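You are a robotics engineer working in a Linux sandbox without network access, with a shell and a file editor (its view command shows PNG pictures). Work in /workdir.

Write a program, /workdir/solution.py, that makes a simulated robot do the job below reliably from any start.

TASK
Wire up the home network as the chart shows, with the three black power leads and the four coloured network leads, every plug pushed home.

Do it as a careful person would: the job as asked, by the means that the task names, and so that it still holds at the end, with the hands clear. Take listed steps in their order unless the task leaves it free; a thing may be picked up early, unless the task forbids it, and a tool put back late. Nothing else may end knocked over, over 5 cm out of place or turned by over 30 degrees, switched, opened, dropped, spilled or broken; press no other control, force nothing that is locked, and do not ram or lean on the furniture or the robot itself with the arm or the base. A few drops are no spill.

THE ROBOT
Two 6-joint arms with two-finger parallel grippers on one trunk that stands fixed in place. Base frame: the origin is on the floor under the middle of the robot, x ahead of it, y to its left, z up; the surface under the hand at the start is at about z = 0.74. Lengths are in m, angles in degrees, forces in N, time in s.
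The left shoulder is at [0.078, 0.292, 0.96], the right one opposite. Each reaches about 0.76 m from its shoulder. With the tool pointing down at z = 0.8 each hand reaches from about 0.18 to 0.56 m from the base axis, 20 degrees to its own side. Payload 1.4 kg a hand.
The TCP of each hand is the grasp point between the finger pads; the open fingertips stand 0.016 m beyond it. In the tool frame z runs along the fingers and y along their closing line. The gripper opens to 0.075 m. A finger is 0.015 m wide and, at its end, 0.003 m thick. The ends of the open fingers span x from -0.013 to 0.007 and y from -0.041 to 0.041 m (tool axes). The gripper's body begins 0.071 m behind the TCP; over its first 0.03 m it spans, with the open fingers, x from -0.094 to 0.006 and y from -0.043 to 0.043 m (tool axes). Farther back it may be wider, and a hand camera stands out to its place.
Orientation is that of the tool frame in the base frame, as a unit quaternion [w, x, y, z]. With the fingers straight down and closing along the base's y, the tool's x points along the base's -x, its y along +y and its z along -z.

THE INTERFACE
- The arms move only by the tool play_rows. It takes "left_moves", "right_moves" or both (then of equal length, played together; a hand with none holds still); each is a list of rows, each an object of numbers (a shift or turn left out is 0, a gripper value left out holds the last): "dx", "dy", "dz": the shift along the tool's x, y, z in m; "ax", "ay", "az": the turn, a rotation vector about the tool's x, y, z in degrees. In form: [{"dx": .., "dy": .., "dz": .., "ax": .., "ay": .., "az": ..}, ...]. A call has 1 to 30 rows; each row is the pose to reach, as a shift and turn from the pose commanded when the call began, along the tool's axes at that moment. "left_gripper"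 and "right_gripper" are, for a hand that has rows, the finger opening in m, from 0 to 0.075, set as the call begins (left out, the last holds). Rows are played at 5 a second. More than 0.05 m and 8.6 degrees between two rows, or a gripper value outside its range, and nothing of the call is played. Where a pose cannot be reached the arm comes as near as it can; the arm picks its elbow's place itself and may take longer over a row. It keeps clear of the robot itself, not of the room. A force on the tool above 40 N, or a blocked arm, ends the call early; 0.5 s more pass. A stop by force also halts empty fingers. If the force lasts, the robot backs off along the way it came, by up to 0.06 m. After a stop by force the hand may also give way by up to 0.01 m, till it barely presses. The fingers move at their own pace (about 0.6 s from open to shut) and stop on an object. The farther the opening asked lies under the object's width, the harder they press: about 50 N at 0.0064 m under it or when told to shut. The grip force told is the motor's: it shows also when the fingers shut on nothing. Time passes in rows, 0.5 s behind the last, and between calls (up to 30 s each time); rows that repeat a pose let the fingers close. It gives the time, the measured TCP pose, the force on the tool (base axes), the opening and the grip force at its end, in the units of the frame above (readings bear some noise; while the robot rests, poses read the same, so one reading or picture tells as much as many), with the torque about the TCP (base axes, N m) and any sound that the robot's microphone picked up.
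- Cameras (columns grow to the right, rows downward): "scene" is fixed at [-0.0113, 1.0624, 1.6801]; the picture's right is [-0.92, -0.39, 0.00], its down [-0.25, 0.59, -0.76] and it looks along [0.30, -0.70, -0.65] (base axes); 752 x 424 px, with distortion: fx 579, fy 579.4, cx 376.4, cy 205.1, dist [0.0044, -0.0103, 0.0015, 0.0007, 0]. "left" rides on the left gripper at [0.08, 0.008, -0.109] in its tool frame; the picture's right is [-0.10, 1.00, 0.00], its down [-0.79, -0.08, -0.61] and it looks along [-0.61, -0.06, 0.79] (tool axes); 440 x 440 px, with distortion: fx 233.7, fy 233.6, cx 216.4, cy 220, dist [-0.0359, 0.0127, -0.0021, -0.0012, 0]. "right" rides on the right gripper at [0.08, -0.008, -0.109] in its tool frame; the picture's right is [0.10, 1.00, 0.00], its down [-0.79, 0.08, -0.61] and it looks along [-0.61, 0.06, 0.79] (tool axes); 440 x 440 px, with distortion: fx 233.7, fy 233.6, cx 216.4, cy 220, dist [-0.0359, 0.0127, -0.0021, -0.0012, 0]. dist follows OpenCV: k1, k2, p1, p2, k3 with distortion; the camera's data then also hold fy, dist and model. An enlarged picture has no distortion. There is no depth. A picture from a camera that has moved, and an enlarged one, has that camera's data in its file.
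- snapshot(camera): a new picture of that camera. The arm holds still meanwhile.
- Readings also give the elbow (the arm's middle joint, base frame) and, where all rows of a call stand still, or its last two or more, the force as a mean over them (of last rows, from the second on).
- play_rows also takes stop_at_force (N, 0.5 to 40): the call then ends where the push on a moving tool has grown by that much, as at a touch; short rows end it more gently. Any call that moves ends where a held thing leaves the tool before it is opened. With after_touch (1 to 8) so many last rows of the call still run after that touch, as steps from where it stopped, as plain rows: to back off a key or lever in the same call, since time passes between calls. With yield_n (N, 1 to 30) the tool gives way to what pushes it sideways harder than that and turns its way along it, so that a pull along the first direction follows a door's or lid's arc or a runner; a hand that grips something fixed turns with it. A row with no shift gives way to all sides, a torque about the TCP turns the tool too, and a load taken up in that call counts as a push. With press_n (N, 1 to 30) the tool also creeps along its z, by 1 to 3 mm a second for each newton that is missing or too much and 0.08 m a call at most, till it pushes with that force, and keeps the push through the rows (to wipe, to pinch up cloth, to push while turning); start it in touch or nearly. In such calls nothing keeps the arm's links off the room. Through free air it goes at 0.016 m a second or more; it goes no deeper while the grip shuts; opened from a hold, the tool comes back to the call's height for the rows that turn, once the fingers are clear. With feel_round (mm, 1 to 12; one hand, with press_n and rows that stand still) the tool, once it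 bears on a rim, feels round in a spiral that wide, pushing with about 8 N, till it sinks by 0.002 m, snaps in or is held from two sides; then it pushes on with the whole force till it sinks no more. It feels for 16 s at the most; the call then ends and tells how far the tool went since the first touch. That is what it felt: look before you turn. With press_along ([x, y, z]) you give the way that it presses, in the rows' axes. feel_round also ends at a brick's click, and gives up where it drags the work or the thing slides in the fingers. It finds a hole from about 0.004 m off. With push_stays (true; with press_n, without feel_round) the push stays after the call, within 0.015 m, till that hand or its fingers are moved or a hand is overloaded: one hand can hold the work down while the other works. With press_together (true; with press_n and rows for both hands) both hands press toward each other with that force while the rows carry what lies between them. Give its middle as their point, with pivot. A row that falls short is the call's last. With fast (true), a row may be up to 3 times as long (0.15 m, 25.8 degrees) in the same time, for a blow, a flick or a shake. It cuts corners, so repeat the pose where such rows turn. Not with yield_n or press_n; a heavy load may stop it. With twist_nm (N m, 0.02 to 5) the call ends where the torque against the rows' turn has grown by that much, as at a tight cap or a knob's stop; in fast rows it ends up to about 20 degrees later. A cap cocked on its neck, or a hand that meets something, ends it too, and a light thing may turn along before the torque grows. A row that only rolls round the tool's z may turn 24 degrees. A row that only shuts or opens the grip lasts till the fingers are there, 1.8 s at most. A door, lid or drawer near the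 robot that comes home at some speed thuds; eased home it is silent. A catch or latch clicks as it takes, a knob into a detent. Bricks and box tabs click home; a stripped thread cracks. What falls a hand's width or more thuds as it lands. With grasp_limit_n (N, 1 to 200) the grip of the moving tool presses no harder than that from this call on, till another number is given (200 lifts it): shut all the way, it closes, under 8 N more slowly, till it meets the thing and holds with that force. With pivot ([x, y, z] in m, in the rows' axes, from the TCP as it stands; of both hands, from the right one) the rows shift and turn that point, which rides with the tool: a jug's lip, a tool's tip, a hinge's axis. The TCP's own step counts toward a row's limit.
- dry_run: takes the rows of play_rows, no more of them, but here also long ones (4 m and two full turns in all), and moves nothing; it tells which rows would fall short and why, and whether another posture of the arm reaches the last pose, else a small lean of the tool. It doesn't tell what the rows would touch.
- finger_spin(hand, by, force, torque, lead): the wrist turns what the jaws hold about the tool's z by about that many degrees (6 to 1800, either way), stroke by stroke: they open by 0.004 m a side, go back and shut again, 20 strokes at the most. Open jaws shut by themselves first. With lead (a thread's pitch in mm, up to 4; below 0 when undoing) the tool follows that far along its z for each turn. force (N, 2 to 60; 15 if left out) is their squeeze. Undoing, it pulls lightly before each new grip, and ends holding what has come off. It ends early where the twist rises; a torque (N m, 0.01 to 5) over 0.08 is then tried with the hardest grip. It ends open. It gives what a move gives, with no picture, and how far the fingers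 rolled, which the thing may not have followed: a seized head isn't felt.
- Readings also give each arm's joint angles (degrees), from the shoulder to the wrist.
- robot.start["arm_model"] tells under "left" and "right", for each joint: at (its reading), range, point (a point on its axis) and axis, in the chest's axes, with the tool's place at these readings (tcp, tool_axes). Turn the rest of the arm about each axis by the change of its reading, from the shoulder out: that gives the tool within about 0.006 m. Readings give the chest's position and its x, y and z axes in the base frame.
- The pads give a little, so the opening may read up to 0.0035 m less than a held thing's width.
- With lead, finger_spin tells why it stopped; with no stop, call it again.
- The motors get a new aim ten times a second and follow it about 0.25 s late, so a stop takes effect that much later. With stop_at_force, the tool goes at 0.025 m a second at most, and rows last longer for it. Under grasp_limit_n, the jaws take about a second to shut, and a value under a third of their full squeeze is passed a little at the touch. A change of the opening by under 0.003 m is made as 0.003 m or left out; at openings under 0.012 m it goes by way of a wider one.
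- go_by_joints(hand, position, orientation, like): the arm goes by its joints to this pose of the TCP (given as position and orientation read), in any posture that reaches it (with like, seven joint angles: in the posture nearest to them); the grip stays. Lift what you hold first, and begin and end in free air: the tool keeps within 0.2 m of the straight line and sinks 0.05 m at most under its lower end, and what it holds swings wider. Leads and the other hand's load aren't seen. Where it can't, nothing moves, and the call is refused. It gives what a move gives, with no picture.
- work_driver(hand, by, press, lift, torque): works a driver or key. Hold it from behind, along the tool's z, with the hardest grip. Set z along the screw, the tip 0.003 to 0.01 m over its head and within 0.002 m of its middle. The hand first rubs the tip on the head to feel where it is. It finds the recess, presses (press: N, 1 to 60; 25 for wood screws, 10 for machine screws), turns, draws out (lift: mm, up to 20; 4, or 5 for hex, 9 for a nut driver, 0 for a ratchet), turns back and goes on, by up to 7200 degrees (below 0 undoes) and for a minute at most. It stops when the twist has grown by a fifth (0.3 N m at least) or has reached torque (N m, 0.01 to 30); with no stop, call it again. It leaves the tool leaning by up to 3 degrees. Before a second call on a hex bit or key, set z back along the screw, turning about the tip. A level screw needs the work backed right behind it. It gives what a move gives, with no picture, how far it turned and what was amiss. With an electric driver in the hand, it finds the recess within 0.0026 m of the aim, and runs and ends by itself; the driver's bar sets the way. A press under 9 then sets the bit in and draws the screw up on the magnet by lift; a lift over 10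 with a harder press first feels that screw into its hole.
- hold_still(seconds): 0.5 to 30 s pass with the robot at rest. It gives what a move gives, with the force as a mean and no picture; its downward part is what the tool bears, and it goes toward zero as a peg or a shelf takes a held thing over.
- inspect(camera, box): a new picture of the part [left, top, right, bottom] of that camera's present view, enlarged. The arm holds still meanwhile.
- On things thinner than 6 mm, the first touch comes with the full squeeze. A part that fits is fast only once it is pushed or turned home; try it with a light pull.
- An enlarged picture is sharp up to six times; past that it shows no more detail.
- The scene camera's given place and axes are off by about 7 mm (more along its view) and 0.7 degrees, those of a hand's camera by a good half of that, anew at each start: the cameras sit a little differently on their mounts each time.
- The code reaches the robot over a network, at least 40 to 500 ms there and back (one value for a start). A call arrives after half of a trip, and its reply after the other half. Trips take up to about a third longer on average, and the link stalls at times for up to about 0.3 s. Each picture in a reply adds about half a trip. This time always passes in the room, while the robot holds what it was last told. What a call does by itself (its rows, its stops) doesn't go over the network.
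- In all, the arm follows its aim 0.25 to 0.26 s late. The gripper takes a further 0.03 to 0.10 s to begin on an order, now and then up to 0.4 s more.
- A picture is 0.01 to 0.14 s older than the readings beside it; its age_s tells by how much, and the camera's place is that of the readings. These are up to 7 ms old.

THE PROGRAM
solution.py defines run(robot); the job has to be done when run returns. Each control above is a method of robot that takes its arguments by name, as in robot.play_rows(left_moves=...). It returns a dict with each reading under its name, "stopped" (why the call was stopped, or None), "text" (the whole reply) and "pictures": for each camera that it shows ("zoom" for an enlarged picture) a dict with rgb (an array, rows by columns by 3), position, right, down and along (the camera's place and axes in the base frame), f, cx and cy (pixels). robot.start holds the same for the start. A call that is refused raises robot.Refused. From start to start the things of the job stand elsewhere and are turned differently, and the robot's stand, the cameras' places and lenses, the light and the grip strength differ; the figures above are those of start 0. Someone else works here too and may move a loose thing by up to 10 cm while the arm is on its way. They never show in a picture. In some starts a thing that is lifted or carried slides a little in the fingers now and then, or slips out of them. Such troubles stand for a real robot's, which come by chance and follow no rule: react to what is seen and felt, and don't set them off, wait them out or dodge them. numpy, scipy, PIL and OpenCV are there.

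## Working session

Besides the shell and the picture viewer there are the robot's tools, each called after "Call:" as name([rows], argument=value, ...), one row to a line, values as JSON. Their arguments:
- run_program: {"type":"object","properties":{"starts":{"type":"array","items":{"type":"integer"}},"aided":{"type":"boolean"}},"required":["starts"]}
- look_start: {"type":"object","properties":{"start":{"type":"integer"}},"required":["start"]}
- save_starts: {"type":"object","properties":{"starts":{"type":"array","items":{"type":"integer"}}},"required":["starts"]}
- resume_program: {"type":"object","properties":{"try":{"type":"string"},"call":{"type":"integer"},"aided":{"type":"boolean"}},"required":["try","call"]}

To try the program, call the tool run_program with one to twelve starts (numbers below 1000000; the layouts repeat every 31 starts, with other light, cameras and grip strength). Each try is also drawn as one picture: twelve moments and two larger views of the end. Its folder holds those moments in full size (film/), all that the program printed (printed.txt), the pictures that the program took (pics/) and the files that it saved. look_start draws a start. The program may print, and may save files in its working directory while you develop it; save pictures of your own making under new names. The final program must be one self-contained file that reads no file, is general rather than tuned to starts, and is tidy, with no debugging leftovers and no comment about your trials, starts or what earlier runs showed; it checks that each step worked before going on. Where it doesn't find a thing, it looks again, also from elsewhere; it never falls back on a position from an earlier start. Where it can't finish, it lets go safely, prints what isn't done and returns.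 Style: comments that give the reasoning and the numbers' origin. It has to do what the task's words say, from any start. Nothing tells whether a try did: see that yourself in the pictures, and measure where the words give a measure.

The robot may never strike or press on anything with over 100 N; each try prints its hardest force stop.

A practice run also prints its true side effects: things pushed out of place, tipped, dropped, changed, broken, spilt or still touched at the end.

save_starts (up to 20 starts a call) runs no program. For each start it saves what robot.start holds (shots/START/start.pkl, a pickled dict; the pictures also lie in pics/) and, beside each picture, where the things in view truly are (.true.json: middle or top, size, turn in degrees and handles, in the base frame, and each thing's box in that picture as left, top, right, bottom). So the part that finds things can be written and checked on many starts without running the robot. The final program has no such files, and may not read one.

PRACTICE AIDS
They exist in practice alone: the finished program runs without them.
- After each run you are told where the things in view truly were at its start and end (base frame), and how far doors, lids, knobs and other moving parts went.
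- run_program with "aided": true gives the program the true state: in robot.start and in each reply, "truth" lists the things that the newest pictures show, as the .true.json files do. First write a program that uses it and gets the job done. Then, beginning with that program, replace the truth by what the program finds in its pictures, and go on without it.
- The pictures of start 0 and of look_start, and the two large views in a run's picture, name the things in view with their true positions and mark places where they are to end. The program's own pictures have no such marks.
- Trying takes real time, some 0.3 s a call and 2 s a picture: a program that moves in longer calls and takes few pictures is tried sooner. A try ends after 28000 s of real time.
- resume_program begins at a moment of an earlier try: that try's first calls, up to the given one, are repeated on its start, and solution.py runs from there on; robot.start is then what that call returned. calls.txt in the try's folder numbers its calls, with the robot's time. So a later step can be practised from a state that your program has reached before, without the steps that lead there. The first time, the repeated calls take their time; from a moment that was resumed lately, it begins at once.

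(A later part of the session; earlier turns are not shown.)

```bash
cd /workdir/dev; cat k.py c.py d.py h.py
```

```text
from p import *

SIDES = ("left", "right")
JOINTS = [0, 1, 3, 4, 5, 6]

def twist_pose(twist):
    return pose(turn(twist[:3]), twist[3:])

def tool_pose(position, yaw=0.0, lean=0.0, roll=0.0):
    """The tool pointing down, then leaned so that the fingers point ahead, then turned about the vertical (degrees)."""
    return pose(Rotation.from_euler("ZXY", [yaw, roll, -lean], degrees=True).as_matrix() @ np.diag([-1.0, 1.0, -1.0]), position)

def shifted(T, x=0.0, y=0.0, z=0.0):
    return pose(position=(x, y, z)) @ T

class Chain:
    def __init__(self, model, chest):
        self.at = np.radians(model["at"])[JOINTS]
        self.range = np.radians(model["range"])[JOINTS]
        self.points = np.array(model["point"])[JOINTS] + chest
        self.axes = unit(np.array(model["axis"])[JOINTS])
        self.tool = pose(Rotation.from_matrix(np.array(model["tool_axes"]).T).as_matrix(), np.array(model["tcp"]) + chest)

    def forward(self, q):
        T, points, axes = np.eye(4), [], []
        for point, axis, angle in zip(self.points, self.axes, q - self.at):
            points.append(apply(T, point))
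            axes.append(T[:3, :3] @ axis)
            R = turn(axis * angle)
            T = T @ pose(R, point - R @ point)
        T, axes = T @ self.tool, np.array(axes)
        return T, np.vstack([axes.T, np.cross(axes, T[:3, 3] - points).T])

    def solve(self, target, q):
        """Joint angles near q that reach the target, and their least distance from a joint's end (negative if none do)."""
        for _ in range(40):
            T, J = self.forward(q)
            error = twist_between(target, T, T[:3, 3])
            if np.abs(error).max() < 1e-5:
                return q, np.minimum(q - self.range[:, 0], self.range[:, 1] - q).min()
            step = np.linalg.solve(J.T @ J + 1e-5 * np.eye(6), J.T @ error)
            q = q + step / max(1, np.abs(step).max() / 0.4)
        return q, -1.0

class Belief:
    """Kalman filter: the rack's place (x, y, z, yaw) and per arm 6 joint offsets, 6 passing errors, 6 errors of the camera's mount."""
    PASSING = np.array([0.003] * 3 + [0.8 * MM] * 3)

    def __init__(self):
        arm = np.r_[[0.025] * 3, [0.045] * 3, self.PASSING, [0.006] * 3, 3 * MM, 3 * MM, 4.5 * MM]
        self.x = np.r_[0.52, 0.04, 0.738, np.zeros(37)]
        self.P = np.diag(np.r_[0.08, 0.1, 0.007, 0.1, arm, arm] ** 2)

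    def rack(self, x=None):
        x = self.x if x is None else x
        return pose(turn([0, 0, x[3]]), x[:3])

    def fade(self, first, share):
        part = slice(first, first + 6)
        self.x[part] *= share
        self.P[part] *= share
        self.P[:, part] *= share
        self.P[part, part] += (1 - share ** 2) * np.diag(self.PASSING ** 2)

    def slope(self, model, about):
        T = model(self.x)
        return np.array([twist_between(model(self.x + 1e-6 * e), T, about) for e in np.eye(len(self.x))]).T * 1e6

    def update(self, H, information, pull):
        gain = self.P @ H.T @ np.linalg.inv(np.eye(len(H)) + information @ H @ self.P @ H.T)
        self.x = self.x + gain @ pull
        self.P = self.P - gain @ information @ H @ self.P
        self.P = (self.P + self.P.T) / 2

    def observe(self, model, about, pictures, edges, reaches, guess=None, least=0.5):
        """Fits the edges, whose pose in the camera is model(x), and takes the fit in if it is a good one."""
        noise, floor = 0.5, np.diag([0.001 ** 2] * 3 + [(0.2 * MM) ** 2] * 3)
        T, H = model(self.x), self.slope(model, about)
        spread = H @ self.P @ H.T + floor
        stiffness = noise ** 2 * np.linalg.inv(4 * spread)
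        fitted, hits, share, information = align(pictures, edges, T, stiffness, about, reaches, guess)
        twist = twist_between(fitted, T, about)
        surprise = twist @ np.linalg.solve(spread, twist)
        good = hits > 20 and share > least and surprise < 40
        if DEBUG: print(f"   observe hits {hits:.0f} share {share:.2f} surprise {surprise:.1f} {np.round(np.degrees(twist[:3]),2)} {np.round(twist[3:]*1e3,1)} {good}")
        if good:
            limit = np.linalg.inv(noise ** 2 * np.eye(6) + information @ floor)
            self.update(H, limit @ information, limit @ (information + stiffness) @ twist)
        return good

DEBUG = False

class Trouble(Exception):
    """A step didn't go as planned; the hand lets go and the job is looked at afresh."""

JOINT_STIFFNESS = np.array([350, 350, 350, 20, 20, 20.0])
TRAVEL_Z = 0.11

class Arm:
    def __init__(self, robot, side, belief):
        self.robot, self.side, self.belief = robot, side, belief
        self.sign = 1 if side == "left" else -1
        self.first = 4 + 18 * SIDES.index(side)
        self.chain = Chain(robot.start["arm_model"][side], np.array(robot.start["chest position"]))
        self.reading, self.sounds = None, []
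        self.read(robot.start)
        self.told_mount = inverse(self.reading) @ Picture(robot.start["pictures"][side]).reported

    def read(self, reply):
        w, x, y, z = reply[self.side + "_orientation"]
        reading = pose(Rotation.from_quat([x, y, z, w]).as_matrix(), reply[self.side + "_position"])
        if self.reading is not None:
            moved = twist_between(reading, self.reading, self.reading[:3, 3])
            self.belief.fade(self.first + 6, np.exp(-np.linalg.norm(moved[3:]) / 0.25 - np.linalg.norm(moved[:3]) / 0.8))
        self.reading, self.reply = reading, reply
        self.q = np.radians(reply[self.side + "_joint angles"])[JOINTS]
        self.gap, self.force = reply[self.side + "_finger_gap"], np.array(reply[self.side + "_force"])

    def mount(self, x=None):
        x = self.belief.x if x is None else x
        return pose(position=x[self.first + 15:self.first + 18]) @ self.told_mount @ pose(turn(x[self.first + 12:self.first + 15]))

    def tool(self, x=None):
        """The tool's true pose in the rack's frame."""
        x = self.belief.x if x is None else x
        offsets, passing = x[self.first:self.first + 6], x[self.first + 6:self.first + 12]
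        bend = self.chain.forward(self.q + offsets)[0] @ inverse(self.chain.forward(self.q)[0])
        return inverse(self.belief.rack(x)) @ bend @ self.reading @ twist_pose(passing)

    def camera(self, x=None):
        return self.tool(x) @ self.mount(x)

    def reading_for(self, target):
        """What the motors read when the tool truly stands at the target, and the room that the joints have left there."""
        offsets, passing = self.belief.x[self.first:self.first + 6], self.belief.x[self.first + 6:self.first + 12]
        true = self.belief.rack() @ target @ inverse(twist_pose(passing))
        q, room = self.chain.solve(true, self.q + offsets)
        return self.chain.forward(q - offsets)[0] @ inverse(self.chain.forward(q)[0]) @ true, room

    def play(self, goals, step=0.035, grip=None):
        """Passes through poses that are given from the tool's present one, in rows of at most step and 7.5 degrees."""
        poses = [np.eye(4)]
        for goal in goals:
            last = poses[-1]
            rotation, shift = turn_of(last[:3, :3].T @ goal[:3, :3]), goal[:3, 3] - last[:3, 3]
            count = int(max(np.linalg.norm(shift) / step, np.linalg.norm(rotation) / 0.13)) + 1
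            poses += [pose(last[:3, :3] @ turn(rotation * k / count), last[:3, 3] + shift * k / count) for k in range(1, count + 1)]
        for first in range(0, len(poses) - 1, 30):
            moves = [inverse(poses[first]) @ T for T in poses[first + 1:first + 31]]
            rows = [dict(zip(("dx", "dy", "dz", "ax", "ay", "az"), map(float, np.r_[T[:3, 3], np.degrees(turn_of(T[:3, :3]))]))) for T in moves]
            fingers = {} if grip is None else {self.side + "_gripper": float(grip)}
            reply = self.ask(self.robot.play_rows, **{self.side + "_moves": rows}, **fingers)
            self.read(reply)
            if reply["stopped"]:
                raise Trouble(reply["stopped"])

    def ask(self, control, **arguments):
        reply = control(**arguments)
        if reply.get("heard"):
            self.sounds.append(str(reply["heard"]))
        return reply

    def heard(self, sound):
        return any(sound in text for text in self.sounds)

    def grip(self, gap):
        self.play([np.eye(4)] * 3, grip=gap)

    def go(self, *targets, **options):
        goals = [inverse(self.reading) @ self.reading_for(target)[0] for target in targets]
        self.play(goals + goals[-1:], **options)

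    def reaches(self, *targets):
        return all(self.reading_for(target)[1] > 0.04 for target in targets)

    def travel(self, target, **options):
        """To the target by way of a height that clears the rack and the leads."""
        here = self.tool()
        over = [shifted(T, z=TRAVEL_Z - T[2, 3]) for T in (here, target) if T[2, 3] < TRAVEL_Z - 0.01]
        self.go(*over, target, **options)

    def settle(self, target, tolerance, tries=6):
        """Friction makes small moves fall short or jump, so the miss (mm along the rack's axes) is taken out bit by bit."""
        for _ in range(tries):
            miss, tool = self.miss(target), self.tool()
            if (np.abs(miss[3:]) < MM * np.array(tolerance)).all() and np.abs(miss[:3]).max() < 0.03:
                break
            self.go(nudge(tool, -0.6 * miss, tool[:3, 3]))

    def loaded(self, target, point, force):
        """The command under which the soft joints hold the tool at the target while a point of it pushes ahead with that force."""
        goal = self.reading_for(target)[0]
        q, _ = self.chain.solve(goal @ inverse(self.reading) @ self.chain.forward(self.q)[0], self.q)
        T, J = self.chain.forward(q)
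        push = self.belief.rack()[:3, 0] * force
        give = J.T @ np.r_[np.cross(T[:3, :3] @ point, push), push] / JOINT_STIFFNESS
        return goal @ inverse(T) @ self.chain.forward(q + give)[0]

    def miss(self, target, point=(0, 0, 0)):
        tool = self.tool()
        return twist_between(tool, target, apply(target, point))

    def snapshot(self, margin=2 * MM):
        picture = Picture(self.ask(self.robot.snapshot, camera=self.side)["pictures"][self.side])
        self.wide = picture
        self.reading = picture.reported @ inverse(self.told_mount)
        if margin: mask_hand(picture, self.mount(), self.gap, margin)
        return picture

    def zoom(self, point, half, margin=1 * MM):
        """An enlarged picture round a point of the rack's frame, about half (m) to each side of it."""
        local = apply(inverse(self.camera()), point)
        size = self.wide.free.shape[0]
        reach = int(np.clip(half / np.linalg.norm(local) * self.wide.focal[0], size / 12, size / 2 - 1))
        x, y = np.clip(np.round(self.wide.project(local)), reach, size - reach)
        picture = Picture(self.ask(self.robot.inspect, camera=self.side, box=[int(x - reach), int(y - reach), int(x + reach), int(y + reach)])["pictures"]["zoom"])
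        if margin: mask_hand(picture, self.mount(), self.gap, margin)
        return picture

    def see_fingers(self):
        pictures = [self.snapshot(0)]
        edges, model = finger_edges(self.gap), lambda x: inverse(self.mount(x))
        T = model(self.belief.x)
        about = T[:3, 3]
        best, _, _ = found = search(pictures[0], edges, [nudge(T, np.r_[0, 0, 0, about * k], about) for k in np.arange(-3, 4) * 0.02], 16)
        shift = (found[1] - edges.seen(pictures[0], best)[0]).mean(0) / pictures[0].focal * best[2, 3]
        guess = nudge(best, np.r_[0, 0, 0, shift, 0], about)
        pictures.append(self.zoom(apply(self.tool(), [0, 0, -0.008]), 0.052, 0))
        guess = align(pictures[:1], edges, T, np.diag([1 / 0.007 ** 2] * 3 + [1 / 0.004 ** 2] * 3), about, [3, 2], guess)[0]
        return self.belief.observe(model, about, pictures, edges, [3, 2, 1.5, 1.5], guess, 0.6)

    def see_rack(self, pictures, edges=RACK, guess=None, reaches=(3, 2.5, 2, 1.5), least=0.45):
        model = lambda x: inverse(self.camera(x))
        T = model(self.belief.x)
        about = apply(T, [0, np.clip(self.camera()[1, 3], -0.3, 0.3), PORT_Z])
        return self.belief.observe(model, about, pictures, edges, reaches, guess, least)
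from s import *

LINKS = [("red", "modem LAN", "router WAN"), ("yellow", "router LAN2", "switch 1"), ("blue", "switch 2", "wall LOFT"),
         ("green", "switch 3", "wall STUDY"), ("black", "modem 9V", "backup 9V"), ("black", "router 12V", "backup 12V"),
         ("black", "backup 5V", "switch 5V")]

def port_pose(name):
    return pose(position=[0, PORTS[name], PORT_Z])

def nose_length(colour):
    return 9 * MM if colour == "black" else 13 * MM

# A spot of an obstacle is a row: point, radius, direction, and how bad it is to meet it.
def plug_spots(plug):
    x, radius = MM * np.array([[-33, -30, -27, -24, -21, -18, -15, -12, -9, -6, -3, 0, 3, 6, 9], [3, 4, 4, 5, 7, 7, 7, 7, 7, 7, 7, 6, 5, 5, 4]])
    return np.c_[apply(plug, np.outer(x, [1, 0, 0])), radius, np.tile(plug[:3, 0], (len(x), 1)), np.ones(len(x))]

def cable_spots(course, anchored):
    """Close to a plug that is home a cable has no slack: pressing on it there pulls the plug out."""
    run = np.linspace(0, CABLE_LENGTH, len(course))
    firmness = 1 + anchored[0] * (0.06 / (run + 0.015)) ** 2 + anchored[1] * (0.06 / (run[::-1] + 0.015)) ** 2
    return np.c_[course, np.full(len(course), 2.3 * MM), unit(np.gradient(course, axis=0)), firmness]

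class Lead:
    """Two plugs' poses, the ports that they are in (None if loose), and the cable's course from the first to the second."""

    def __init__(self, colour, plugs, ports, course):
        self.colour, self.plugs, self.ports, self.course = colour, list(plugs), list(ports), course

    def spots(self, end=0):
        """From the nose of the plug at that end to the other's, about 3 mm apart."""
        cable = cable_spots(self.course, [port is not None for port in self.ports])
        return np.vstack([plug_spots(self.plugs[0])[::-1], cable, plug_spots(self.plugs[1])])[::-1 if end else 1]

    def span(self):
        y = self.spots()[:, 1]
        return y.min(), y.max()

HAND_Z = np.r_[FINGER_Z, MM * np.array([-55, -71, -88, -92, -160])]
HAND_FRONT = np.r_[FINGER_FRONT, MM * np.array([-80, -94, -94, -94, -94])]
HAND_BACK = np.r_[FINGER_BACK, MM * np.array([7, 7, 7, 100, 100])]
HAND_OUT = np.r_[FINGER_OUT, MM * np.array([25, 31, 33, 33, 40])]

def intrusion(tool, gap, spots):
    """How far, sideways, each spot (point and radius) lies inside the hand, the room between the fingers included."""
    (x, y, z), radius = apply(inverse(tool), spots[:, :3]).T, spots[:, 3]
    front, back, out = (np.interp(-z, -HAND_Z, values) for values in (HAND_FRONT, HAND_BACK, HAND_OUT))
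    within = np.minimum(np.minimum(x - front, back - x), HAND_Z[0] - z) + np.minimum(radius, 3 * MM)
    return ramp(within, -MM, MM) * np.maximum(gap / 2 + PAD + out + radius - np.abs(y), 0)

def rack_spots(ports):
    section = MM * np.array([(6, 8), (6, 17), (6, 26), (0, 35), (0, 45), (0, 55), (0, 63), (1, 70), (15, 70), (35, 70), (60, 70)]
                            + [(115, z) for z in range(80, 300, 20)])
    spots = [(x, y, z, 2 * MM) for x, z in section for y in np.arange(-BOARD_Y, BOARD_Y, 0.008)]
    return np.vstack([spots] + [plug_spots(port_pose(name))[:12, :4] for name in ports])

def above_table(tool):
    """The tool, raised if need be till the fingertips clear the table by a millimetre."""
    lowest = apply(tool, [(x, y, FINGER_Z[0]) for x in (-5.2 * MM, 6 * MM) for y in (-0.01, 0.01)])[:, 2].min()
    return shifted(tool, z=max(0, MM - lowest))

def hold(lean, back):
    """The tool in the frame of a plug that it holds so far back from the body's front, with the fingertips 5 mm under its axis."""
    tips = FINGER_Z[0] * np.cos(np.radians(lean)) + 6 * MM * abs(np.sin(np.radians(lean)))
    return tool_pose([-back, 0, tips - 5 * MM], 0, lean)

class Grasp:
    """The hand comes down, that far open, at a slide's distance along the plug or cable, and slides to the tool's pose."""

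    def __init__(self, frame, holding, gap, slide, price):
        self.holding, self.gap, self.slide, self.price = holding, gap, slide, price
        self.tool = above_table(frame @ holding)
        self.entry = shifted(self.tool, *(slide * unit(frame[:2, 0])))

    def cost(self, hard, soft):
        """A cable under the fingers as they come down is trapped; one met while sliding is pushed away unless it lies lengthwise.
        A cable straight across both fingers costs about 2."""
        if any(intrusion(tool, self.gap, hard).any() for tool in (self.entry, self.tool)):
            return np.inf
        down, there = intrusion(self.entry, self.gap, soft), intrusion(self.tool, self.gap, soft)
        lengthwise = 0.08 + (1 - (soft[:, 4:7] @ self.tool[:3, 1]) ** 2) ** 3
        # The wide parts higher up only brush a cable aside.
        weight = soft[:, 7] * (0.15 + 0.85 * ramp(apply(inverse(self.tool), soft[:, :3])[:, 2], -0.05, -0.015))
        return self.price + ((down + np.maximum(there - down, 0) * lengthwise) * weight).sum() / 0.05

def plug_grasps(plug):
    """The grasps with which a plug can be pushed home."""
    return [Grasp(plug, hold(lean, back * MM), gap * MM, slide * MM, price + (28 - gap) * 0.02 + abs(slide) * 0.008)
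            for lean, back, price in ((35, 20, 0), (27, 23, 0.25)) for gap in (28, 22) for slide in (0, -12, 12, -22, 22)]

def pinch(lean, reverse):
    """The tool in the frame of a bit of cable that it takes between the very fingertips, which end 5 mm under it."""
    tool = hold(lean, 0)
    return pose(turn([0, 0, np.pi * reverse])) @ shifted(tool, -FINGER_Z[0] * np.sin(np.radians(lean)))

def near(spots, point, radius):
    return spots[norm(spots[:, :2] - point[:2]) < radius]

def arc(left, right):
    """The course that a cable is expected to take between two ports: a parabola of the cable's length that sags by 0.3 of its depth."""
    t = np.linspace(0, 1, 105)[:, None]
    a, b = (apply(port_pose(name), BOOT_END) for name in (left, right))
    depth = 0.45 * np.sqrt(CABLE_LENGTH ** 2 - norm(a - b) ** 2)
    return a + (3 * t ** 2 - 2 * t ** 3) * (b - a) - 4 * t * (1 - t) * depth * np.array([1, 0, 0.3])
"""Development wrapper: notes, pictures, checkpoints."""
from j import *
from h import Logged, checkpoint, restore
import time, glob, os, traceback
np.set_printoptions(suppress=True,linewidth=200,precision=2)
def fmt(T): return f"({T[0,3]*1e3:.0f},{T[1,3]*1e3:.0f},{T[2,3]*1e3:.0f}|{np.degrees(plug_angles(T)[0]):.0f},{np.degrees(plug_angles(T)[1]):.0f})"
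def fine(T): return f"{np.round(T[:3,3]*1e3,1)}{np.round(np.degrees(plug_angles(T)),1)}"
def ortho(pics,z=0.004,res=1.0):
    X,Y=np.meshgrid(np.arange(40,-340,-res)*MM,np.arange(480,-480,-res)*MM,indexing='ij'); P=np.dstack([X,Y,0*X+z]); out=np.zeros(X.shape+(3,),np.float32); best=np.full(X.shape,1e9)
    for p in pics:
        L=apply(inverse(p.camera),P); px=p.project(L); d=np.linalg.norm(L,axis=2)+10*~p.sees(px)
        m=d<best; out[m]=sample(p.rgb,px)[m]; best[m]=d[m]
    return (255*(out/255)**0.75).astype(np.uint8)
def px(P): return np.c_[480-np.atleast_2d(P)[:,1]*1e3,40-np.atleast_2d(P)[:,0]*1e3].round().astype(np.int32)
BGR={'red':(0,0,255),'yellow':(0,255,255),'green':(0,255,0),'blue':(255,128,0),'black':(255,0,255)}
def overview(job):
    im=ortho([v.picture for v in job.views.values()])[...,::-1].copy()
    for l in job.leads:
        for T,port in zip(l.plugs,l.ports):
            u,v=px(apply(T,[[0,0,0],[-0.035,0,0]])); cv2.arrowedLine(im,tuple(v),tuple(u),(255,255,0) if port else (255,255,255),1)
        for q in px(l.course[::2]): im[max(q[1],0):q[1]+1,max(q[0],0):q[0]+1]=BGR[l.colour] if l.colour=='black' else (255,255,255)
    return im
class Dev(Job):
    def note(s,*w):
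        line=f'#{getattr(s.robot,"n",0)} '+' '.join(fmt(x) if isinstance(x,np.ndarray) and x.shape==(4,4) else str(x).replace('np.float64','').replace('np.float32','') for x in w)
        open('notes.txt','a').write(line+'\n') if s.robot else print(line)
    def show(s,kind,*a):
        if s.robot is None: return
        if kind=='survey': cv2.imwrite(f'top_{s.robot.n:04d}.jpg',overview(s))
        if kind=='push':
            arm,name,force,T=a; open('push.txt','a').write(repr((s.robot.n,arm.side,name,force,np.round(T[:3,3]*1e3,2).tolist(),np.round(np.degrees(plug_angles(T)),2).tolist(),arm.reply.get(arm.side+'_mean force'),arm.reply.get(arm.side+'_ft_torque'),np.round(s.belief.x[:2],3).tolist(),arm.heard('snap')))+'\n')
        if kind=='hand': a[0].snapshot()
        if kind=='plug':
            arm,z,colour,T,share=a
            cv2.imwrite(f'plug_{s.robot.n:04d}.jpg',draw(z,[(plug_edges(colour,z,T,6),T,(255,255,255))],1)[...,::-1])
            s.note('  plug',fine(arm.camera()@T),'hand',fine(hold(35,0.02)@arm.mount()@T),round(share,2))
def run(robot,resume=None):
    robot=Logged(robot); t0=time.time()
    if resume: job=restore(robot,*resume); job.__class__=Dev
    else:
        job=Dev(robot); job.calibrate()
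    try:
        for i in range(30):
            if len(job.filled())==14: break
            job.survey(); checkpoint(robot,job)
            if not job.step(): break
    except Exception: job.note(traceback.format_exc())
    job.survey(); job.find(); job.check_ports(job.filled()); job.park(job.out)
    job.note('END',len(job.filled()),round(time.time()-t0),round(time.process_time())); t=open('notes.txt').read(); print('END',len(job.filled()),*[f'{k} {t.count(k)}' for k in ('TROUBLE','POP','pinched','failed','Traceback')])
"""Development harness: logs every call, simple absolute moves."""
import numpy as np, time, os, sys, pickle, json, cv2
from scipy.spatial.transform import Rotation as Rot
def q2R(q): return Rot.from_quat([q[1],q[2],q[3],q[0]]).as_matrix()
DOWN=np.diag([-1.,1.,-1.])
def toolR(yaw,pitch=0.,roll=0.):
    return Rot.from_euler('ZXY',[yaw,roll,-pitch],degrees=True).as_matrix()@DOWN
class Logged:
    def __init__(s,robot):
        s._r=robot; s.Refused=robot.Refused; s.start=robot.start; s._f=open('log.pkl','wb'); s._seen=set(os.listdir('pics')) if os.path.isdir('pics') else set(); s.n=0
        s._dump('start',{},robot.start,sorted(s._seen))
    def _dump(s,name,kw,r,files):
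        r=dict(r)
        if r.get('pictures'):
            P={}
            for c,p in r['pictures'].items():
                p={k:v for k,v in p.items() if k!='rgb'}
                f=[x for x in files if x.endswith(c+'.png')]
                p['file']=f[-1] if f else None
                P[c]=p
            r['pictures']=P
        pickle.dump((name,kw,r),s._f); s._f.flush()
    def __getattr__(s,name):
        def call(**kw):
            try: r=getattr(s._r,name)(**kw)
            except s.Refused as e:
                s._dump(name,kw,{'refused':str(e)},[]); raise
            s.n+=1
            now=set(os.listdir('pics')); new=sorted(now-s._seen); s._seen=now
            s._dump(name,kw,r,new); return r
        return call
def load(run,rgb=True):
    L=[]
    with open(f'{run}/log.pkl','rb') as f:
        while True:
            try: L.append(pickle.load(f))
            except EOFError: break
    if rgb:
        for n,kw,r in L:
            for c,p in (r.get('pictures') or {}).items():
                if p['file']: p['rgb']=cv2.imread(f"{run}/pics/{p['file']}")[...,::-1].copy()
    return L
class Arms:
    def __init__(s,robot):
        s.r=robot; st=robot.start; s.last=st
        s.cmd={h:(np.array(st[h+'_position']),q2R(st[h+'_orientation'])) for h in ('left','right')}
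    def move(s,h,p,R=None,step=0.03,hold=0,show=True,**kw):
        p0,R0=s.cmd[h]
        if R is None: R=R0
        d=R0.T@(np.array(p)-p0); rv=Rot.from_matrix(R0.T@R).as_rotvec(degrees=True)
        n=int(max(np.ceil(np.linalg.norm(d)/step),np.ceil(np.linalg.norm(rv)/7),1))
        rows=[dict(zip(('dx','dy','dz','ax','ay','az'),map(float,np.r_[d,rv]*(k+1)/n))) for k in range(n)]
        rows+=[rows[-1]]*hold
        if 'grip' in kw: kw[h+'_gripper']=kw.pop('grip')
        r=s.r.play_rows(**{h+'_moves':rows},**kw); s.last=r
        s.cmd[h]=(np.array(p,float),R)
        if show: s.show(h,r,'move')
        return r
    def show(s,h,r,tag=''):
        p,R=s.cmd[h]
        e=np.array(r[h+'_position'])-p; er=Rot.from_matrix(q2R(r[h+'_orientation'])@R.T).as_rotvec(degrees=True)
        extra=[l for l in r['text'].split('\n') if not l.startswith(('left_','right_','clock','chest')) and 'joints allow' not in l]
        print(f"#{getattr(s.r,'n','')} t{r['clock']} {tag} {h} cmd {np.round(p,4)} err {np.round(e*1e3,1)} {np.round(er,1)} F {r[h+'_force']} gap {r[h+'_finger_gap']} {r[h+'_finger_force']} {r['stopped']} {extra}")
class _P(pickle.Pickler):
    def persistent_id(s,o): return 'robot' if isinstance(o,Logged) else None
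def checkpoint(robot,obj,tag=''):
    with open(f'ck_{robot.n:04d}.pkl','wb') as f: _P(f).dump(obj)

def restore(robot,run,n):
    class U(pickle.Unpickler):
        def persistent_load(s,i): return robot
    if robot is not None: robot.n=n
    return U(open(f'/workdir/runs/{run}/ck_{n:04d}.pkl','rb')).load()
```

```bash
cd /workdir/dev; cat v.py r.py p.py
```

```text
import numpy as np, cv2
from scipy.spatial.transform import Rotation

MM = 0.001

def pose(rotation=np.eye(3), position=(0, 0, 0)):
    T = np.eye(4)
    T[:3, :3], T[:3, 3] = rotation, position
    return T

def inverse(T):
    return pose(T[:3, :3].T, -T[:3, :3].T @ T[:3, 3])

def apply(T, points):
    return np.asarray(points, float) @ T[:3, :3].T + T[:3, 3]

def turn(vector):
    return cv2.Rodrigues(np.asarray(vector, float))[0]

def turn_of(rotation):
    return Rotation.from_matrix(rotation).as_rotvec()

def unit(v):
    return v / (np.linalg.norm(v, axis=-1, keepdims=True) + 1e-12)

def sample(image, pixels):
    """Bilinear samples of an image at an array of pixels of any shape."""
    flat = np.asarray(pixels, np.float32).reshape(-1, 2)
    count = len(flat)
    flat = np.resize(flat, (-(-count // 1024), 1024, 2))
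    values = cv2.remap(image, flat, None, cv2.INTER_LINEAR, borderMode=cv2.BORDER_REPLICATE)
    return values.reshape(-1, *image.shape[2:])[:count].reshape(*np.shape(pixels)[:-1], *image.shape[2:])

class Picture:
    def __init__(self, data):
        self.rgb = np.asarray(data["rgb"])
        self.focal = np.array([data["f"], data.get("fy", data["f"])], float)
        self.centre = np.array([data["cx"], data["cy"]], float)
        self.dist = np.array(data.get("dist", np.zeros(5)), float)
        axes = np.array([data["right"], data["down"], data["along"]], float).T
        self.reported = pose(Rotation.from_matrix(axes).as_matrix(), data["position"])
        self.smooth = cv2.GaussianBlur(self.rgb.astype(np.float32) + 12, (0, 0), 0.7)
        self.log = np.log(self.smooth)
        self.free = np.ones(self.rgb.shape[:2], np.float32)
        self.free[:2] = self.free[-2:] = self.free[:, :2] = self.free[:, -2:] = 0

    def __getstate__(self):  #DEV
        return {k: (v.astype(np.uint8) if k == "free" else v) for k, v in self.__dict__.items() if k not in ("smooth", "log", "shares", "blind")}  #DEV
    def __setstate__(self, state):  #DEV
        self.__dict__.update(state); self.free = self.free.astype(np.float32)  #DEV
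        self.smooth = cv2.GaussianBlur(self.rgb.astype(np.float32) + 12, (0, 0), 0.7); self.log = np.log(self.smooth)  #DEV

    def project(self, points):
        depth = np.maximum(points[..., 2], 0.01)
        x, y = points[..., 0] / depth, points[..., 1] / depth
        k1, k2, p1, p2, _ = self.dist
        r2 = np.minimum(x * x + y * y, 4)
        radial = 1 + k1 * r2 + k2 * r2 * r2
        return np.stack([x * radial + 2 * p1 * x * y + p2 * (r2 + 2 * x * x),
                         y * radial + 2 * p2 * x * y + p1 * (r2 + 2 * y * y)], -1) * self.focal + self.centre

    def rays(self, pixels):
        flat = ((np.asarray(pixels, float) - self.centre) / self.focal).reshape(-1, 1, 2)
        flat = cv2.undistortPoints(flat, np.eye(3), self.dist).reshape(-1, 2)
        return np.c_[flat, np.ones(len(flat))]

    def sees(self, pixels):
        return sample(self.free, pixels) > 0.99

class Edges:
    """Short bits of outline: a point, the edge's direction, the way across it and the step in log colour that way."""
    def __init__(self, table=np.zeros((0, 13))):
        self.table = table
        self.point, self.along, self.across, self.step, self.weight = table[:, :3], table[:, 3:6], table[:, 6:9], table[:, 9:12], table[:, 12]
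    def __add__(self, other): return Edges(np.vstack([self.table, other.table]))
    def __getitem__(self, which): return Edges(self.table[which])
    def __len__(self): return len(self.table)
    @staticmethod
    def of(point, along, across, step, weight=1.0):
        table = np.zeros((len(point), 13))
        table[:, :3], table[:, 3:6], table[:, 6:9], table[:, 9:12], table[:, 12] = point, along, across, step, weight
        return Edges(table)
    @staticmethod
    def line(a, b, across, step, spacing, weight=1.0):
        a, b = np.array(a, float), np.array(b, float)
        n = max(1, round(np.linalg.norm(b - a) / spacing))
        return Edges.of(a + np.outer((np.arange(n) + 0.5) / n, b - a), unit(b - a), across, step, weight)
    def seen(self, picture, T):
        """Pixels and normals in the picture; T takes the model into the camera's frame."""
        pixel = picture.project(apply(T, self.point))
        along = unit(picture.project(apply(T, self.point + 1e-4 * self.along)) - pixel)
        normal = along[:, ::-1] * [1, -1]
        side = ((picture.project(apply(T, self.point + 1e-4 * self.across)) - pixel) * normal).sum(1)
        return pixel, normal * np.where(side < 0, -1, 1)[:, None]

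def find_edges(picture, pixel, normal, step, reach):
    """For each edge, the offset along its normal of the best colour step within reach, and that step's strength."""
    offsets = np.arange(-np.ceil(reach) - 2.5, np.ceil(reach) + 2.6, 0.5)
    along = normal[:, ::-1] * [1, -1]
    grid = pixel[:, None, None] + offsets[None, :, None, None] * normal[:, None, None] + np.arange(-1, 2)[None, None, :, None] * along[:, None, None]
    profile = sample(picture.smooth, grid).mean(2)
    rise, level, offsets = profile[:, 2:] - profile[:, :-2], profile[:, 1:-1], offsets[1:-1]
    slope = np.einsum("nkc,nc->nk", rise / level, step)
    peak = np.zeros_like(slope)
    peak[:, 3:-3] = (slope * (slope >= np.roll(slope, 1, 1)) * (slope > np.roll(slope, -1, 1)) * (slope > 0))[:, 3:-3]
    rows = np.arange(len(slope))
    best = np.clip(np.argmax(peak * np.exp(-0.5 * (offsets / reach) ** 2), 1), 3, len(offsets) - 4)
    strength = peak[rows, best]
    # A relative step peaks on the dark side of a blurred edge, so the place is taken from the plain step.
    plain = np.einsum("nkc,nc->nk", rise, step / level[rows, best])
    best = best - 2 + np.argmax(plain[rows[:, None], best[:, None] + np.arange(-2, 3)], 1)
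    l, m, r = (plain[rows, best + k] for k in (-1, 0, 1))
    return offsets[best] + np.clip(0.25 * (r - l) / np.maximum(2 * m - l - r, 1e-6), -0.5, 0.5), strength

LIGHT = np.ones(3) / 3
WOOD = np.array([0.8, 0, -0.8])

def nudge(T, twist, about):
    """T after a small turn (first three) about a point of the camera's frame and a shift (last three)."""
    R = turn(twist[:3])
    return pose(R, about - R @ about + twist[3:]) @ T

def twist_between(T, start, about):
    change = T @ inverse(start)
    return np.r_[turn_of(change[:3, :3]), apply(change, about) - about]

def search(picture, edges, poses, reach):
    """The best of the poses, each also tried shifted over the picture by up to reach pixels."""
    kinds, kind = np.unique(np.round(np.abs(unit(edges.step)), 1), axis=0, return_inverse=True)
    maps = {}
    def response(k, sign, sector):
        if (k, sign, sector) not in maps:
            first = np.flatnonzero(kind == k)[0]
            step = edges.step[first] * signs[first] * sign
            channel = picture.log @ step.astype(np.float32)
            dy, dx = np.gradient(channel)
            a = sector * np.pi / 8
            across, along = dx * np.cos(a) + dy * np.sin(a), dx * np.sin(a) - dy * np.cos(a)
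            value = across / (np.hypot(across, 1.5 * along) + 0.04) * picture.free
            maps[k, sign, sector] = np.pad(cv2.GaussianBlur(value.astype(np.float32), (0, 0), 0.8), 2 * reach)
        return maps[k, sign, sector]
    signs = np.sign(edges.step[:, 0] + 1e-9)
    best = (-np.inf,)
    height, width = picture.free.shape
    for T in poses:
        pixel, normal = edges.seen(picture, T)
        sector = np.round(np.arctan2(normal[:, 1], normal[:, 0]) * 8 / np.pi).astype(int)
        sector = (sector + 8 * (signs < 0)) % 16
        score = np.zeros((2 * reach + 1, 2 * reach + 1), np.float32)
        corner = np.round(pixel).astype(int) + reach
        inside = (corner >= 0).all(1) & (corner < [width + 2 * reach, height + 2 * reach]).all(1)
        for i in np.flatnonzero(inside):
            x, y = corner[i]
            score += edges.weight[i] * response(kind[i], 1, sector[i])[y:y + 2 * reach + 1, x:x + 2 * reach + 1]
        _, top, _, where = cv2.minMaxLoc(score)
        if top > best[0]:
            best = (top, T, np.array(where) - reach, pixel, inside)
    _, T, shift, pixel, inside = best
    return T, pixel + shift, inside

def jacobian(picture, points, about):
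    """How the pixels of points (camera frame) move with a twist about a point."""
    base = picture.project(points)
    moves = [np.cross(axis, points - about) for axis in np.eye(3)] + list(np.eye(3))
    return np.stack([(picture.project(points + 1e-5 * m) - base) / 1e-5 for m in moves], -1)

def align(pictures, edges, T, stiffness, about, reaches, guess=None, swell=0.0):
    """Pose (model to camera) at which the edges lie on colour steps. stiffness is the 6x6 prior on the twist from T.
    swell (pixels) is how much thicker or thinner than the model blur may make the whole outline look."""
    start, twist = T, np.zeros(6) if guess is None else twist_between(guess, T, about)
    for reach in reaches:
        T = nudge(start, twist, about)
        rows, offsets, weights, tried = [], [], [], 0
        for picture in pictures:
            pixel, normal = edges.seen(picture, T)
            ok = picture.sees(pixel)
            if ok.any():
                offset, strength = find_edges(picture, pixel[ok], normal[ok], edges.step[ok], reach)
                rows.append(np.einsum("nk,nkj->nj", normal[ok], jacobian(picture, apply(T, edges.point[ok]), about + twist[3:])))
                offsets.append(offset)
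                weights.append(edges.weight[ok] * np.clip(strength / 0.03 - 1, 0, 1))
                tried += edges.weight[ok].sum()
        if not rows:
            return T, 0, 0, np.zeros((6, 6))
        J, offset, weight = np.vstack(rows), np.concatenate(offsets), np.concatenate(weights)
        misfit = offset
        for scale in (reach / 1.5, reach / 3, reach / 3, reach / 4):
            w = weight / (1 + (misfit / scale) ** 2) ** 2
            common = w * swell ** 2 / (0.5 + w.sum() * swell ** 2)
            weighted = J.T * w - np.outer(J.T @ w, common)
            information = weighted @ J
            step = np.linalg.solve(information + stiffness, weighted @ offset - stiffness @ twist)
            misfit = offset - J @ step
            misfit = misfit - common @ misfit
        twist = twist + step
    hits = (weight * (abs(misfit) < 0.5 * reach)).sum()
    return nudge(start, twist, about), hits, hits / tried, information
from v import *

PORTS = dict(zip(["modem LAN", "modem 9V", "router 12V", "router WAN", "router LAN1", "router LAN2", "backup 9V", "backup 12V", "backup 5V",
                  "switch 5V", "switch 1", "switch 2", "switch 3", "wall STUDY", "wall LOFT"],
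                 MM * np.array([313, 273, 212, 172, 132, 90, 35, -3, -41, -98, -136, -174, -212, -271, -313])))
PORT_Z, BOARD_Z, TOP_Z, BOARD_Y, BOARD_X = 45 * MM, 26.6 * MM, 70 * MM, 360 * MM, 5.5 * MM
WHITE, BLACK, NAVY, BROWN = (0.3, 0), (-1.2, 0), (-0.8, -0.6), (-0.5, 0.8)
DEVICES = {"modem": (338, 244, WHITE), "router": (234, 68, BLACK), "backup": (58, -64, WHITE), "switch": (-74, -236, NAVY), "wall": (-246, -338, WHITE)}

def port_edges(name):
    y, dark = PORTS[name], DEVICES[name.split()[0]][2] != WHITE
    edges, middle = Edges(), np.array([0, y, PORT_Z])
    for grow, step in ([(-0.25 * MM, LIGHT), (1.05 * MM, -LIGHT)] if dark else [(0, LIGHT)]):
        if name.endswith("V"):
            a = np.arange(12) * np.pi / 6
            out = np.c_[0 * a, np.cos(a), np.sin(a)]
            edges += Edges.of(middle + out * (3.15 * MM + grow), np.cross(out, [1, 0, 0]), out, step)
        else:
            for out, half, run in (([0, 1, 0], 6.4, [0, 0, 3.5]), ([0, 0, 1], 4.5, [0, 5, 0])):
                for side in (-1, 1):
                    at = middle + side * np.array(out) * (half * MM + grow)
                    edges += Edges.line(at - MM * np.array(run), at + MM * np.array(run), side * np.array(out), step, 2.4 * MM)
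    return edges

def frame_edges():
    edges = Edges.line([BOARD_X, -BOARD_Y, 0], [BOARD_X, BOARD_Y, 0], [0, 0, 1], WOOD, 6 * MM, 0.5)
    for side in (-1, 1):
        edges += Edges.line([BOARD_X, side * BOARD_Y, 2 * MM], [BOARD_X, side * BOARD_Y, 22 * MM], [0, -side, 0], WOOD, 4 * MM, 0.5)
    for left, right, look in DEVICES.values():
        a, b = (left - 4) * MM, (right + 4) * MM
        edges += Edges.line([2 * MM, a, BOARD_Z], [2 * MM, b, BOARD_Z], [0, 0, -1], WOOD, 6 * MM, 0.5)
        edges += Edges.line([1.75 * MM, a, 68.3 * MM], [1.75 * MM, b, 68.3 * MM], [0, 0, 1], LIGHT, 6 * MM, 0.3)
    return edges

def rack_patches():
    points, looks = [], []
    for y in np.arange(-372, 373, 8.0):
        device = [look for left, right, look in DEVICES.values() if right < y < left]
        rows = [(-8, 0, WHITE)]
        if abs(y) < 357: rows += [(5, 6, BROWN), (5, 16, BROWN)]
        else: rows += [(0, 6, WHITE), (0, 18, WHITE)]
        if device: rows += [(0, 34, device[0]), (0, 53, device[0]), (10, 70, np.add(device[0], (0.3, 0))), (40, 70, np.add(device[0], (0.3, 0)))]
        points += [(x, y, z) for x, z, _ in rows]
        looks += [look for _, _, look in rows]
    return np.array(points) * MM, np.array(looks, float)

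def rack_likeness(picture, poses, stride=1):
    points, looks = (a[::stride] for a in rack_patches())
    image = np.dstack([picture.log @ LIGHT.astype(np.float32), picture.log[..., 0] - picture.log[..., 2], picture.free])
    values = sample(image, picture.project((np.einsum("nij,mj->nmi", poses[:, :3, :3], points) + poses[:, None, :3, 3]).astype(np.float32)))
    seen = (values[..., 2:] > 0.99).astype(np.float32)
    count = seen.sum(1, keepdims=True) + 1e-6
    a, b = ((v - (v * seen).sum(1, keepdims=True) / count) * seen for v in (values[..., :2], looks[None].astype(np.float32)))
    a, b = a * np.float32([1, 1.5]), b * np.float32([1, 1.5])
    return (a * b).sum((1, 2)) / np.sqrt((a * a).sum((1, 2)) * (b * b).sum((1, 2)) + 1e-6) * (count[:, 0, 0] / len(points)) ** 0.25

def locate_rack(picture):
    """Rack to camera, from no more than the reported place of the camera."""
    rng = np.random.default_rng(0)
    def poses(x):
        rack = np.tile(np.eye(4), (len(x), 1, 1))
        rack[:, :3, :3] = Rotation.from_rotvec(np.outer(x[:, 3], [0, 0, 1])).as_matrix()
        rack[:, :3, 3] = x[:, :3]
        lean = np.tile(np.eye(4), (len(x), 1, 1))
        lean[:, :3, :3] = Rotation.from_rotvec(x[:, 4:]).as_matrix()
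        return lean @ inverse(picture.reported) @ rack
    middle, spread = np.array([0.54, 0, 0.74, 0, 0, 0, 0]), np.array([0.05, 0.08, 0.008, 0.13, 0.03, 0.03, 0.03])
    x = middle + spread * rng.normal(size=(6000, 7))
    for shrink in (0.3, 0.2, 0.12, 0.08, 0.05, 0.03, 0):
        score = rack_likeness(picture, poses(x), 3 if shrink > 0.15 else 1) - 0.002 * (((x - middle) / spread) ** 2).sum(1)
        best = x[np.argsort(-score)[:25]]
        x = np.vstack([best, np.repeat(best, 40, 0) + shrink * spread * rng.normal(size=(1000, 7))])
    return poses(best[:1])[0], score.max()

FINGER_Z = MM * np.array([17.3, 15, 12, 6, 0, -8, -15, -25, -35, -45])
FINGER_OUT = MM * np.array([2.4, 2.94, 3.49, 4.48, 5.52, 6.74, 8.61, 12.81, 16.82, 20.89])
FINGER_BACK = MM * np.array([6.0, 6.07, 6.1, 6.2, 6.3, 6.4, 6.5, 6.6, 6.7, 6.87])
FINGER_FRONT = MM * np.array([-5.2, -6.9, -9.45, -15, -19.8, -24.7, -29.1, -35.9, -50, -65])
PAD = 0.38 * MM

def finger_edges(gap):
    edges = Edges()
    for side in (-1, 1):
        outer = np.c_[FINGER_BACK, side * (gap / 2 + PAD + FINGER_OUT), FINGER_Z]
        inner = np.c_[FINGER_FRONT, np.full(10, side * (gap / 2 + PAD)), FINGER_Z]
        for k in range(1, 9):
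            edges += Edges.line(outer[k], outer[k + 1], [0, side, 0], LIGHT, 2.5 * MM)
            if k < 7 and gap > 0.04:
                edges += Edges.line(inner[k], inner[k + 1], [0, -side, 0], LIGHT, 3 * MM)
        edges += Edges.of(MM * np.array([[5.07, 0, 17.3]] * 2) + np.outer(gap / 2 + PAD + MM * np.array([1, 1.6]), [0, side, 0]), [0, 1, 0], [0, 0, 1], LIGHT, 2)
    return edges

def mask_hand(picture, mount, gap, margin):
    hidden = np.zeros(picture.free.shape, np.uint8)
    def fill(points):
        pixels = picture.project(apply(inverse(mount), points))
        cv2.fillConvexPoly(hidden, cv2.convexHull(np.round(np.clip(pixels, -3000, 3000)).astype(np.int32)), 1)
    z, out, front = np.r_[FINGER_Z, -0.06], np.r_[FINGER_OUT, 0.027], np.r_[FINGER_FRONT, -0.09]
    for side in (-1, 1):
        rings = [[(x, side * (gap / 2 + PAD + y), h) for x in (0.0065, f) for y in (0, o)] for h, o, f in zip(z, out, front)]
        for a, b in zip(rings, rings[1:]):
            fill(np.array(a + b))
    fill(np.array([(x, y, h) for x in (0.008, -0.09) for y in (-0.06, 0.06) for h in (-0.055, -0.12)]))
    size = 2 * int(margin * picture.focal[0] / 0.14) + 1
    picture.free[cv2.dilate(hidden, cv2.getStructuringElement(cv2.MORPH_ELLIPSE, (size, size))) > 0] = 0

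RACK = sum((port_edges(n) for n in PORTS), frame_edges())
def fit_rack(picture, T, wide=False, edges=RACK):
    about = apply(T, [0, np.clip(inverse(T)[1, 3], -0.3, 0.3), PORT_Z])
    scale = picture.focal[0] / 234
    tries = [nudge(T, np.r_[0, 0, r, about * k], about) for r in (np.arange(-3, 4) * 0.015 if wide else (-0.012, 0, 0.012)) for k in ((-0.06, -0.04, -0.02, 0, 0.02, 0.04, 0.06) if wide else (-0.02, 0, 0.02))]
    best, pixel, inside = search(picture, edges, tries, 22 if wide else 10)
    J = jacobian(picture, apply(best, edges.point[inside]), about).reshape(-1, 6)
    prior = np.diag([1 / 0.03 ** 2] * 3 + [1 / 0.01 ** 2] * 3)
    shift = (pixel - edges.seen(picture, best)[0])[inside].ravel()
    best = nudge(best, np.linalg.solve(J.T @ J + 30 * prior, J.T @ shift), about)
    return align([picture], edges, T, 0.25 * prior, about, [3, 2.5, 2, 1.5, 1.5], guess=best)

def draw(picture, sets, up=2, gamma=0.7):
    im = cv2.resize((255 * (picture.rgb / 255.) ** gamma).astype(np.uint8), None, fx=up, fy=up, interpolation=cv2.INTER_CUBIC)
    for edges, T, colour in sets:
        px = edges.seen(picture, T)[0]
        for q, ok in zip(px, picture.sees(px)):
            x, y = np.round((q + .5) * up - .5).astype(int)
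            if ok: im[y:y + 1 + (up > 1), x:x + 1 + (up > 1)] = colour
    return im

from r import *

HUES = {"red": np.array([1, -0.5, -0.5]), "yellow": np.array([0.5, 0.5, -1]), "green": np.array([-0.6, 1, -0.4]),
        "blue": np.array([-0.9, -0.1, 1]), "black": -LIGHT}

def block(x0, x1, half_y, half_z, bevel=0):
    half, middle = np.array([(x1 - x0) / 2, half_y, half_z]), np.array([(x0 + x1) / 2, 0, 0])
    signs = np.array([(a, b, c) for a in (-1, 1) for b in (-1, 1) for c in (-1, 1)])
    return MM * np.vstack([middle + signs * (half - bevel * (1 - axis)) for axis in np.eye(3)])

def cone(x0, x1, r0, r1):
    a = np.arange(16) * np.pi / 8
    return MM * np.vstack([np.c_[np.full(16, x), r * np.cos(a), r * np.sin(a)] for x, r in ((x0, r0), (x1, r1))])

NET0 = np.array([23.5, 7, 6, 2.3, 11.7, 4.6, 3.05, 13, 5.5, 4.0])
PWR0 = np.array([23.5, 6, 6, 2.3, 11.7, 4.6, 3.05, 9, 2.5, 2.5])
def plug_parts(colour, m=None):
    if m is None: m = PWR0 if colour == "black" else NET0
    nose = cone(0, m[7], m[8], m[8]) if colour == "black" else block(0, m[7], m[8], m[9])
    return [cone(-m[0] - m[4], -m[0], m[6], m[5]), block(-m[0], 0, m[1], m[2], m[3]), nose]

def inside(polygon, pixels, margin=0.0):
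    """Whether pixels lie in a convex polygon (in the order that cv2.convexHull gives), by more than margin."""
    run = unit(np.roll(polygon, -1, 0) - polygon)
    offset = pixels[:, None] - polygon
    return ((run[:, 0] * offset[..., 1] - run[:, 1] * offset[..., 0]) > margin).all(1)

def outline(parts, picture, T, spacing):
    """For each convex part: samples of its silhouette (vertex indices, fraction), and its polygon."""
    result = []
    for part in parts:
        pixels = picture.project(apply(T, part))
        hull = cv2.convexHull(pixels.astype(np.float32), returnPoints=False).ravel()
        a, b = hull, np.roll(hull, -1)
        ends = np.cumsum(np.linalg.norm(pixels[b] - pixels[a], axis=1))
        at = np.arange(spacing / 2, ends[-1], spacing)
        k = np.searchsorted(ends, at)
        starts = np.r_[0, ends[:-1]]
        result.append((a[k], b[k], ((at - starts[k]) / (ends[k] - starts[k]))[:, None], pixels[hull]))
    return result

def plug_edges(colour, picture, T, spacing=2.5, m=None, keep=None):
    parts = plug_parts(colour, m)
    lines = outline(parts, picture, T, spacing)
    edges = Edges()
    from_front = inverse(T)[0, 3] > 0
    for i, (part, (a, b, f, _)) in enumerate(zip(parts, lines)):
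        point = part[a] + f * (part[b] - part[a])
        pixel = picture.project(apply(T, point))
        if i < 2:
            ok = ~inside(lines[1 - i][3], pixel, -0.7)
            if from_front: ok &= ~inside(lines[2][3], pixel, -0.7)
            if i == 0: ok &= part[a, 0] != part[b, 0]
            step, weight = HUES[colour], 1
        else:
            ok = ~inside(lines[1][3], pixel, -1.5)
            step, weight = (-LIGHT if colour == "black" else LIGHT), 0.3
        edges += Edges.of(point[ok], unit(part[b] - part[a])[ok], (part.mean(0) - point)[ok], step, weight)
        if keep is not None: keep.append((i, a[ok], b[ok], f[ok]))
    return edges

PLUG_MIDDLE = np.array([-12 * MM, 0, 0])

def doubt(roll, pitch, yaw, along, across, up):
    """A plug's covariance in its own axes, from degrees and millimetres."""
    return np.diag(np.r_[np.radians([roll, pitch, yaw]), MM * np.array([along, across, up])] ** 2)

def fit_plug(picture, T, colour, spread, reach=0, turns=(0,)):
    """Plug to camera from a guess T and its covariance; also the new covariance and the share of the outline that was found."""
    about, axes = apply(T, PLUG_MIDDLE), np.kron(np.eye(2), T[:3, :3])
    stiffness = 0.5 * axes @ np.linalg.inv(spread) @ axes.T
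    scale = picture.focal[0] / np.linalg.norm(about) * MM
    guess, edges = T, plug_edges(colour, picture, T, max(2.5, scale))
    if reach:
        best, pixel, inside = search(picture, edges, [nudge(T, np.r_[T[:3, 2] * a, 0, 0, 0], about) for a in turns], int(reach / MM * scale))
        if inside.any():
            J = jacobian(picture, apply(best, edges.point[inside]), about).reshape(-1, 6)
            shift = (pixel - edges.seen(picture, best)[0])[inside].ravel()
            guess = nudge(best, np.linalg.solve(J.T @ J + 30 * stiffness, J.T @ shift), about)
    for size in (1.5, 1.0, 0.6):
        edges = plug_edges(colour, picture, guess, max(2.5, 0.7 * scale))
        guess, _, share, information = align([picture], edges, T, 4 * stiffness, about, [max(1.5, size * scale)] * 2, guess, 0.25 * scale)
    return guess, 0.5 * axes.T @ np.linalg.inv(stiffness + information / 4) @ axes, share
```

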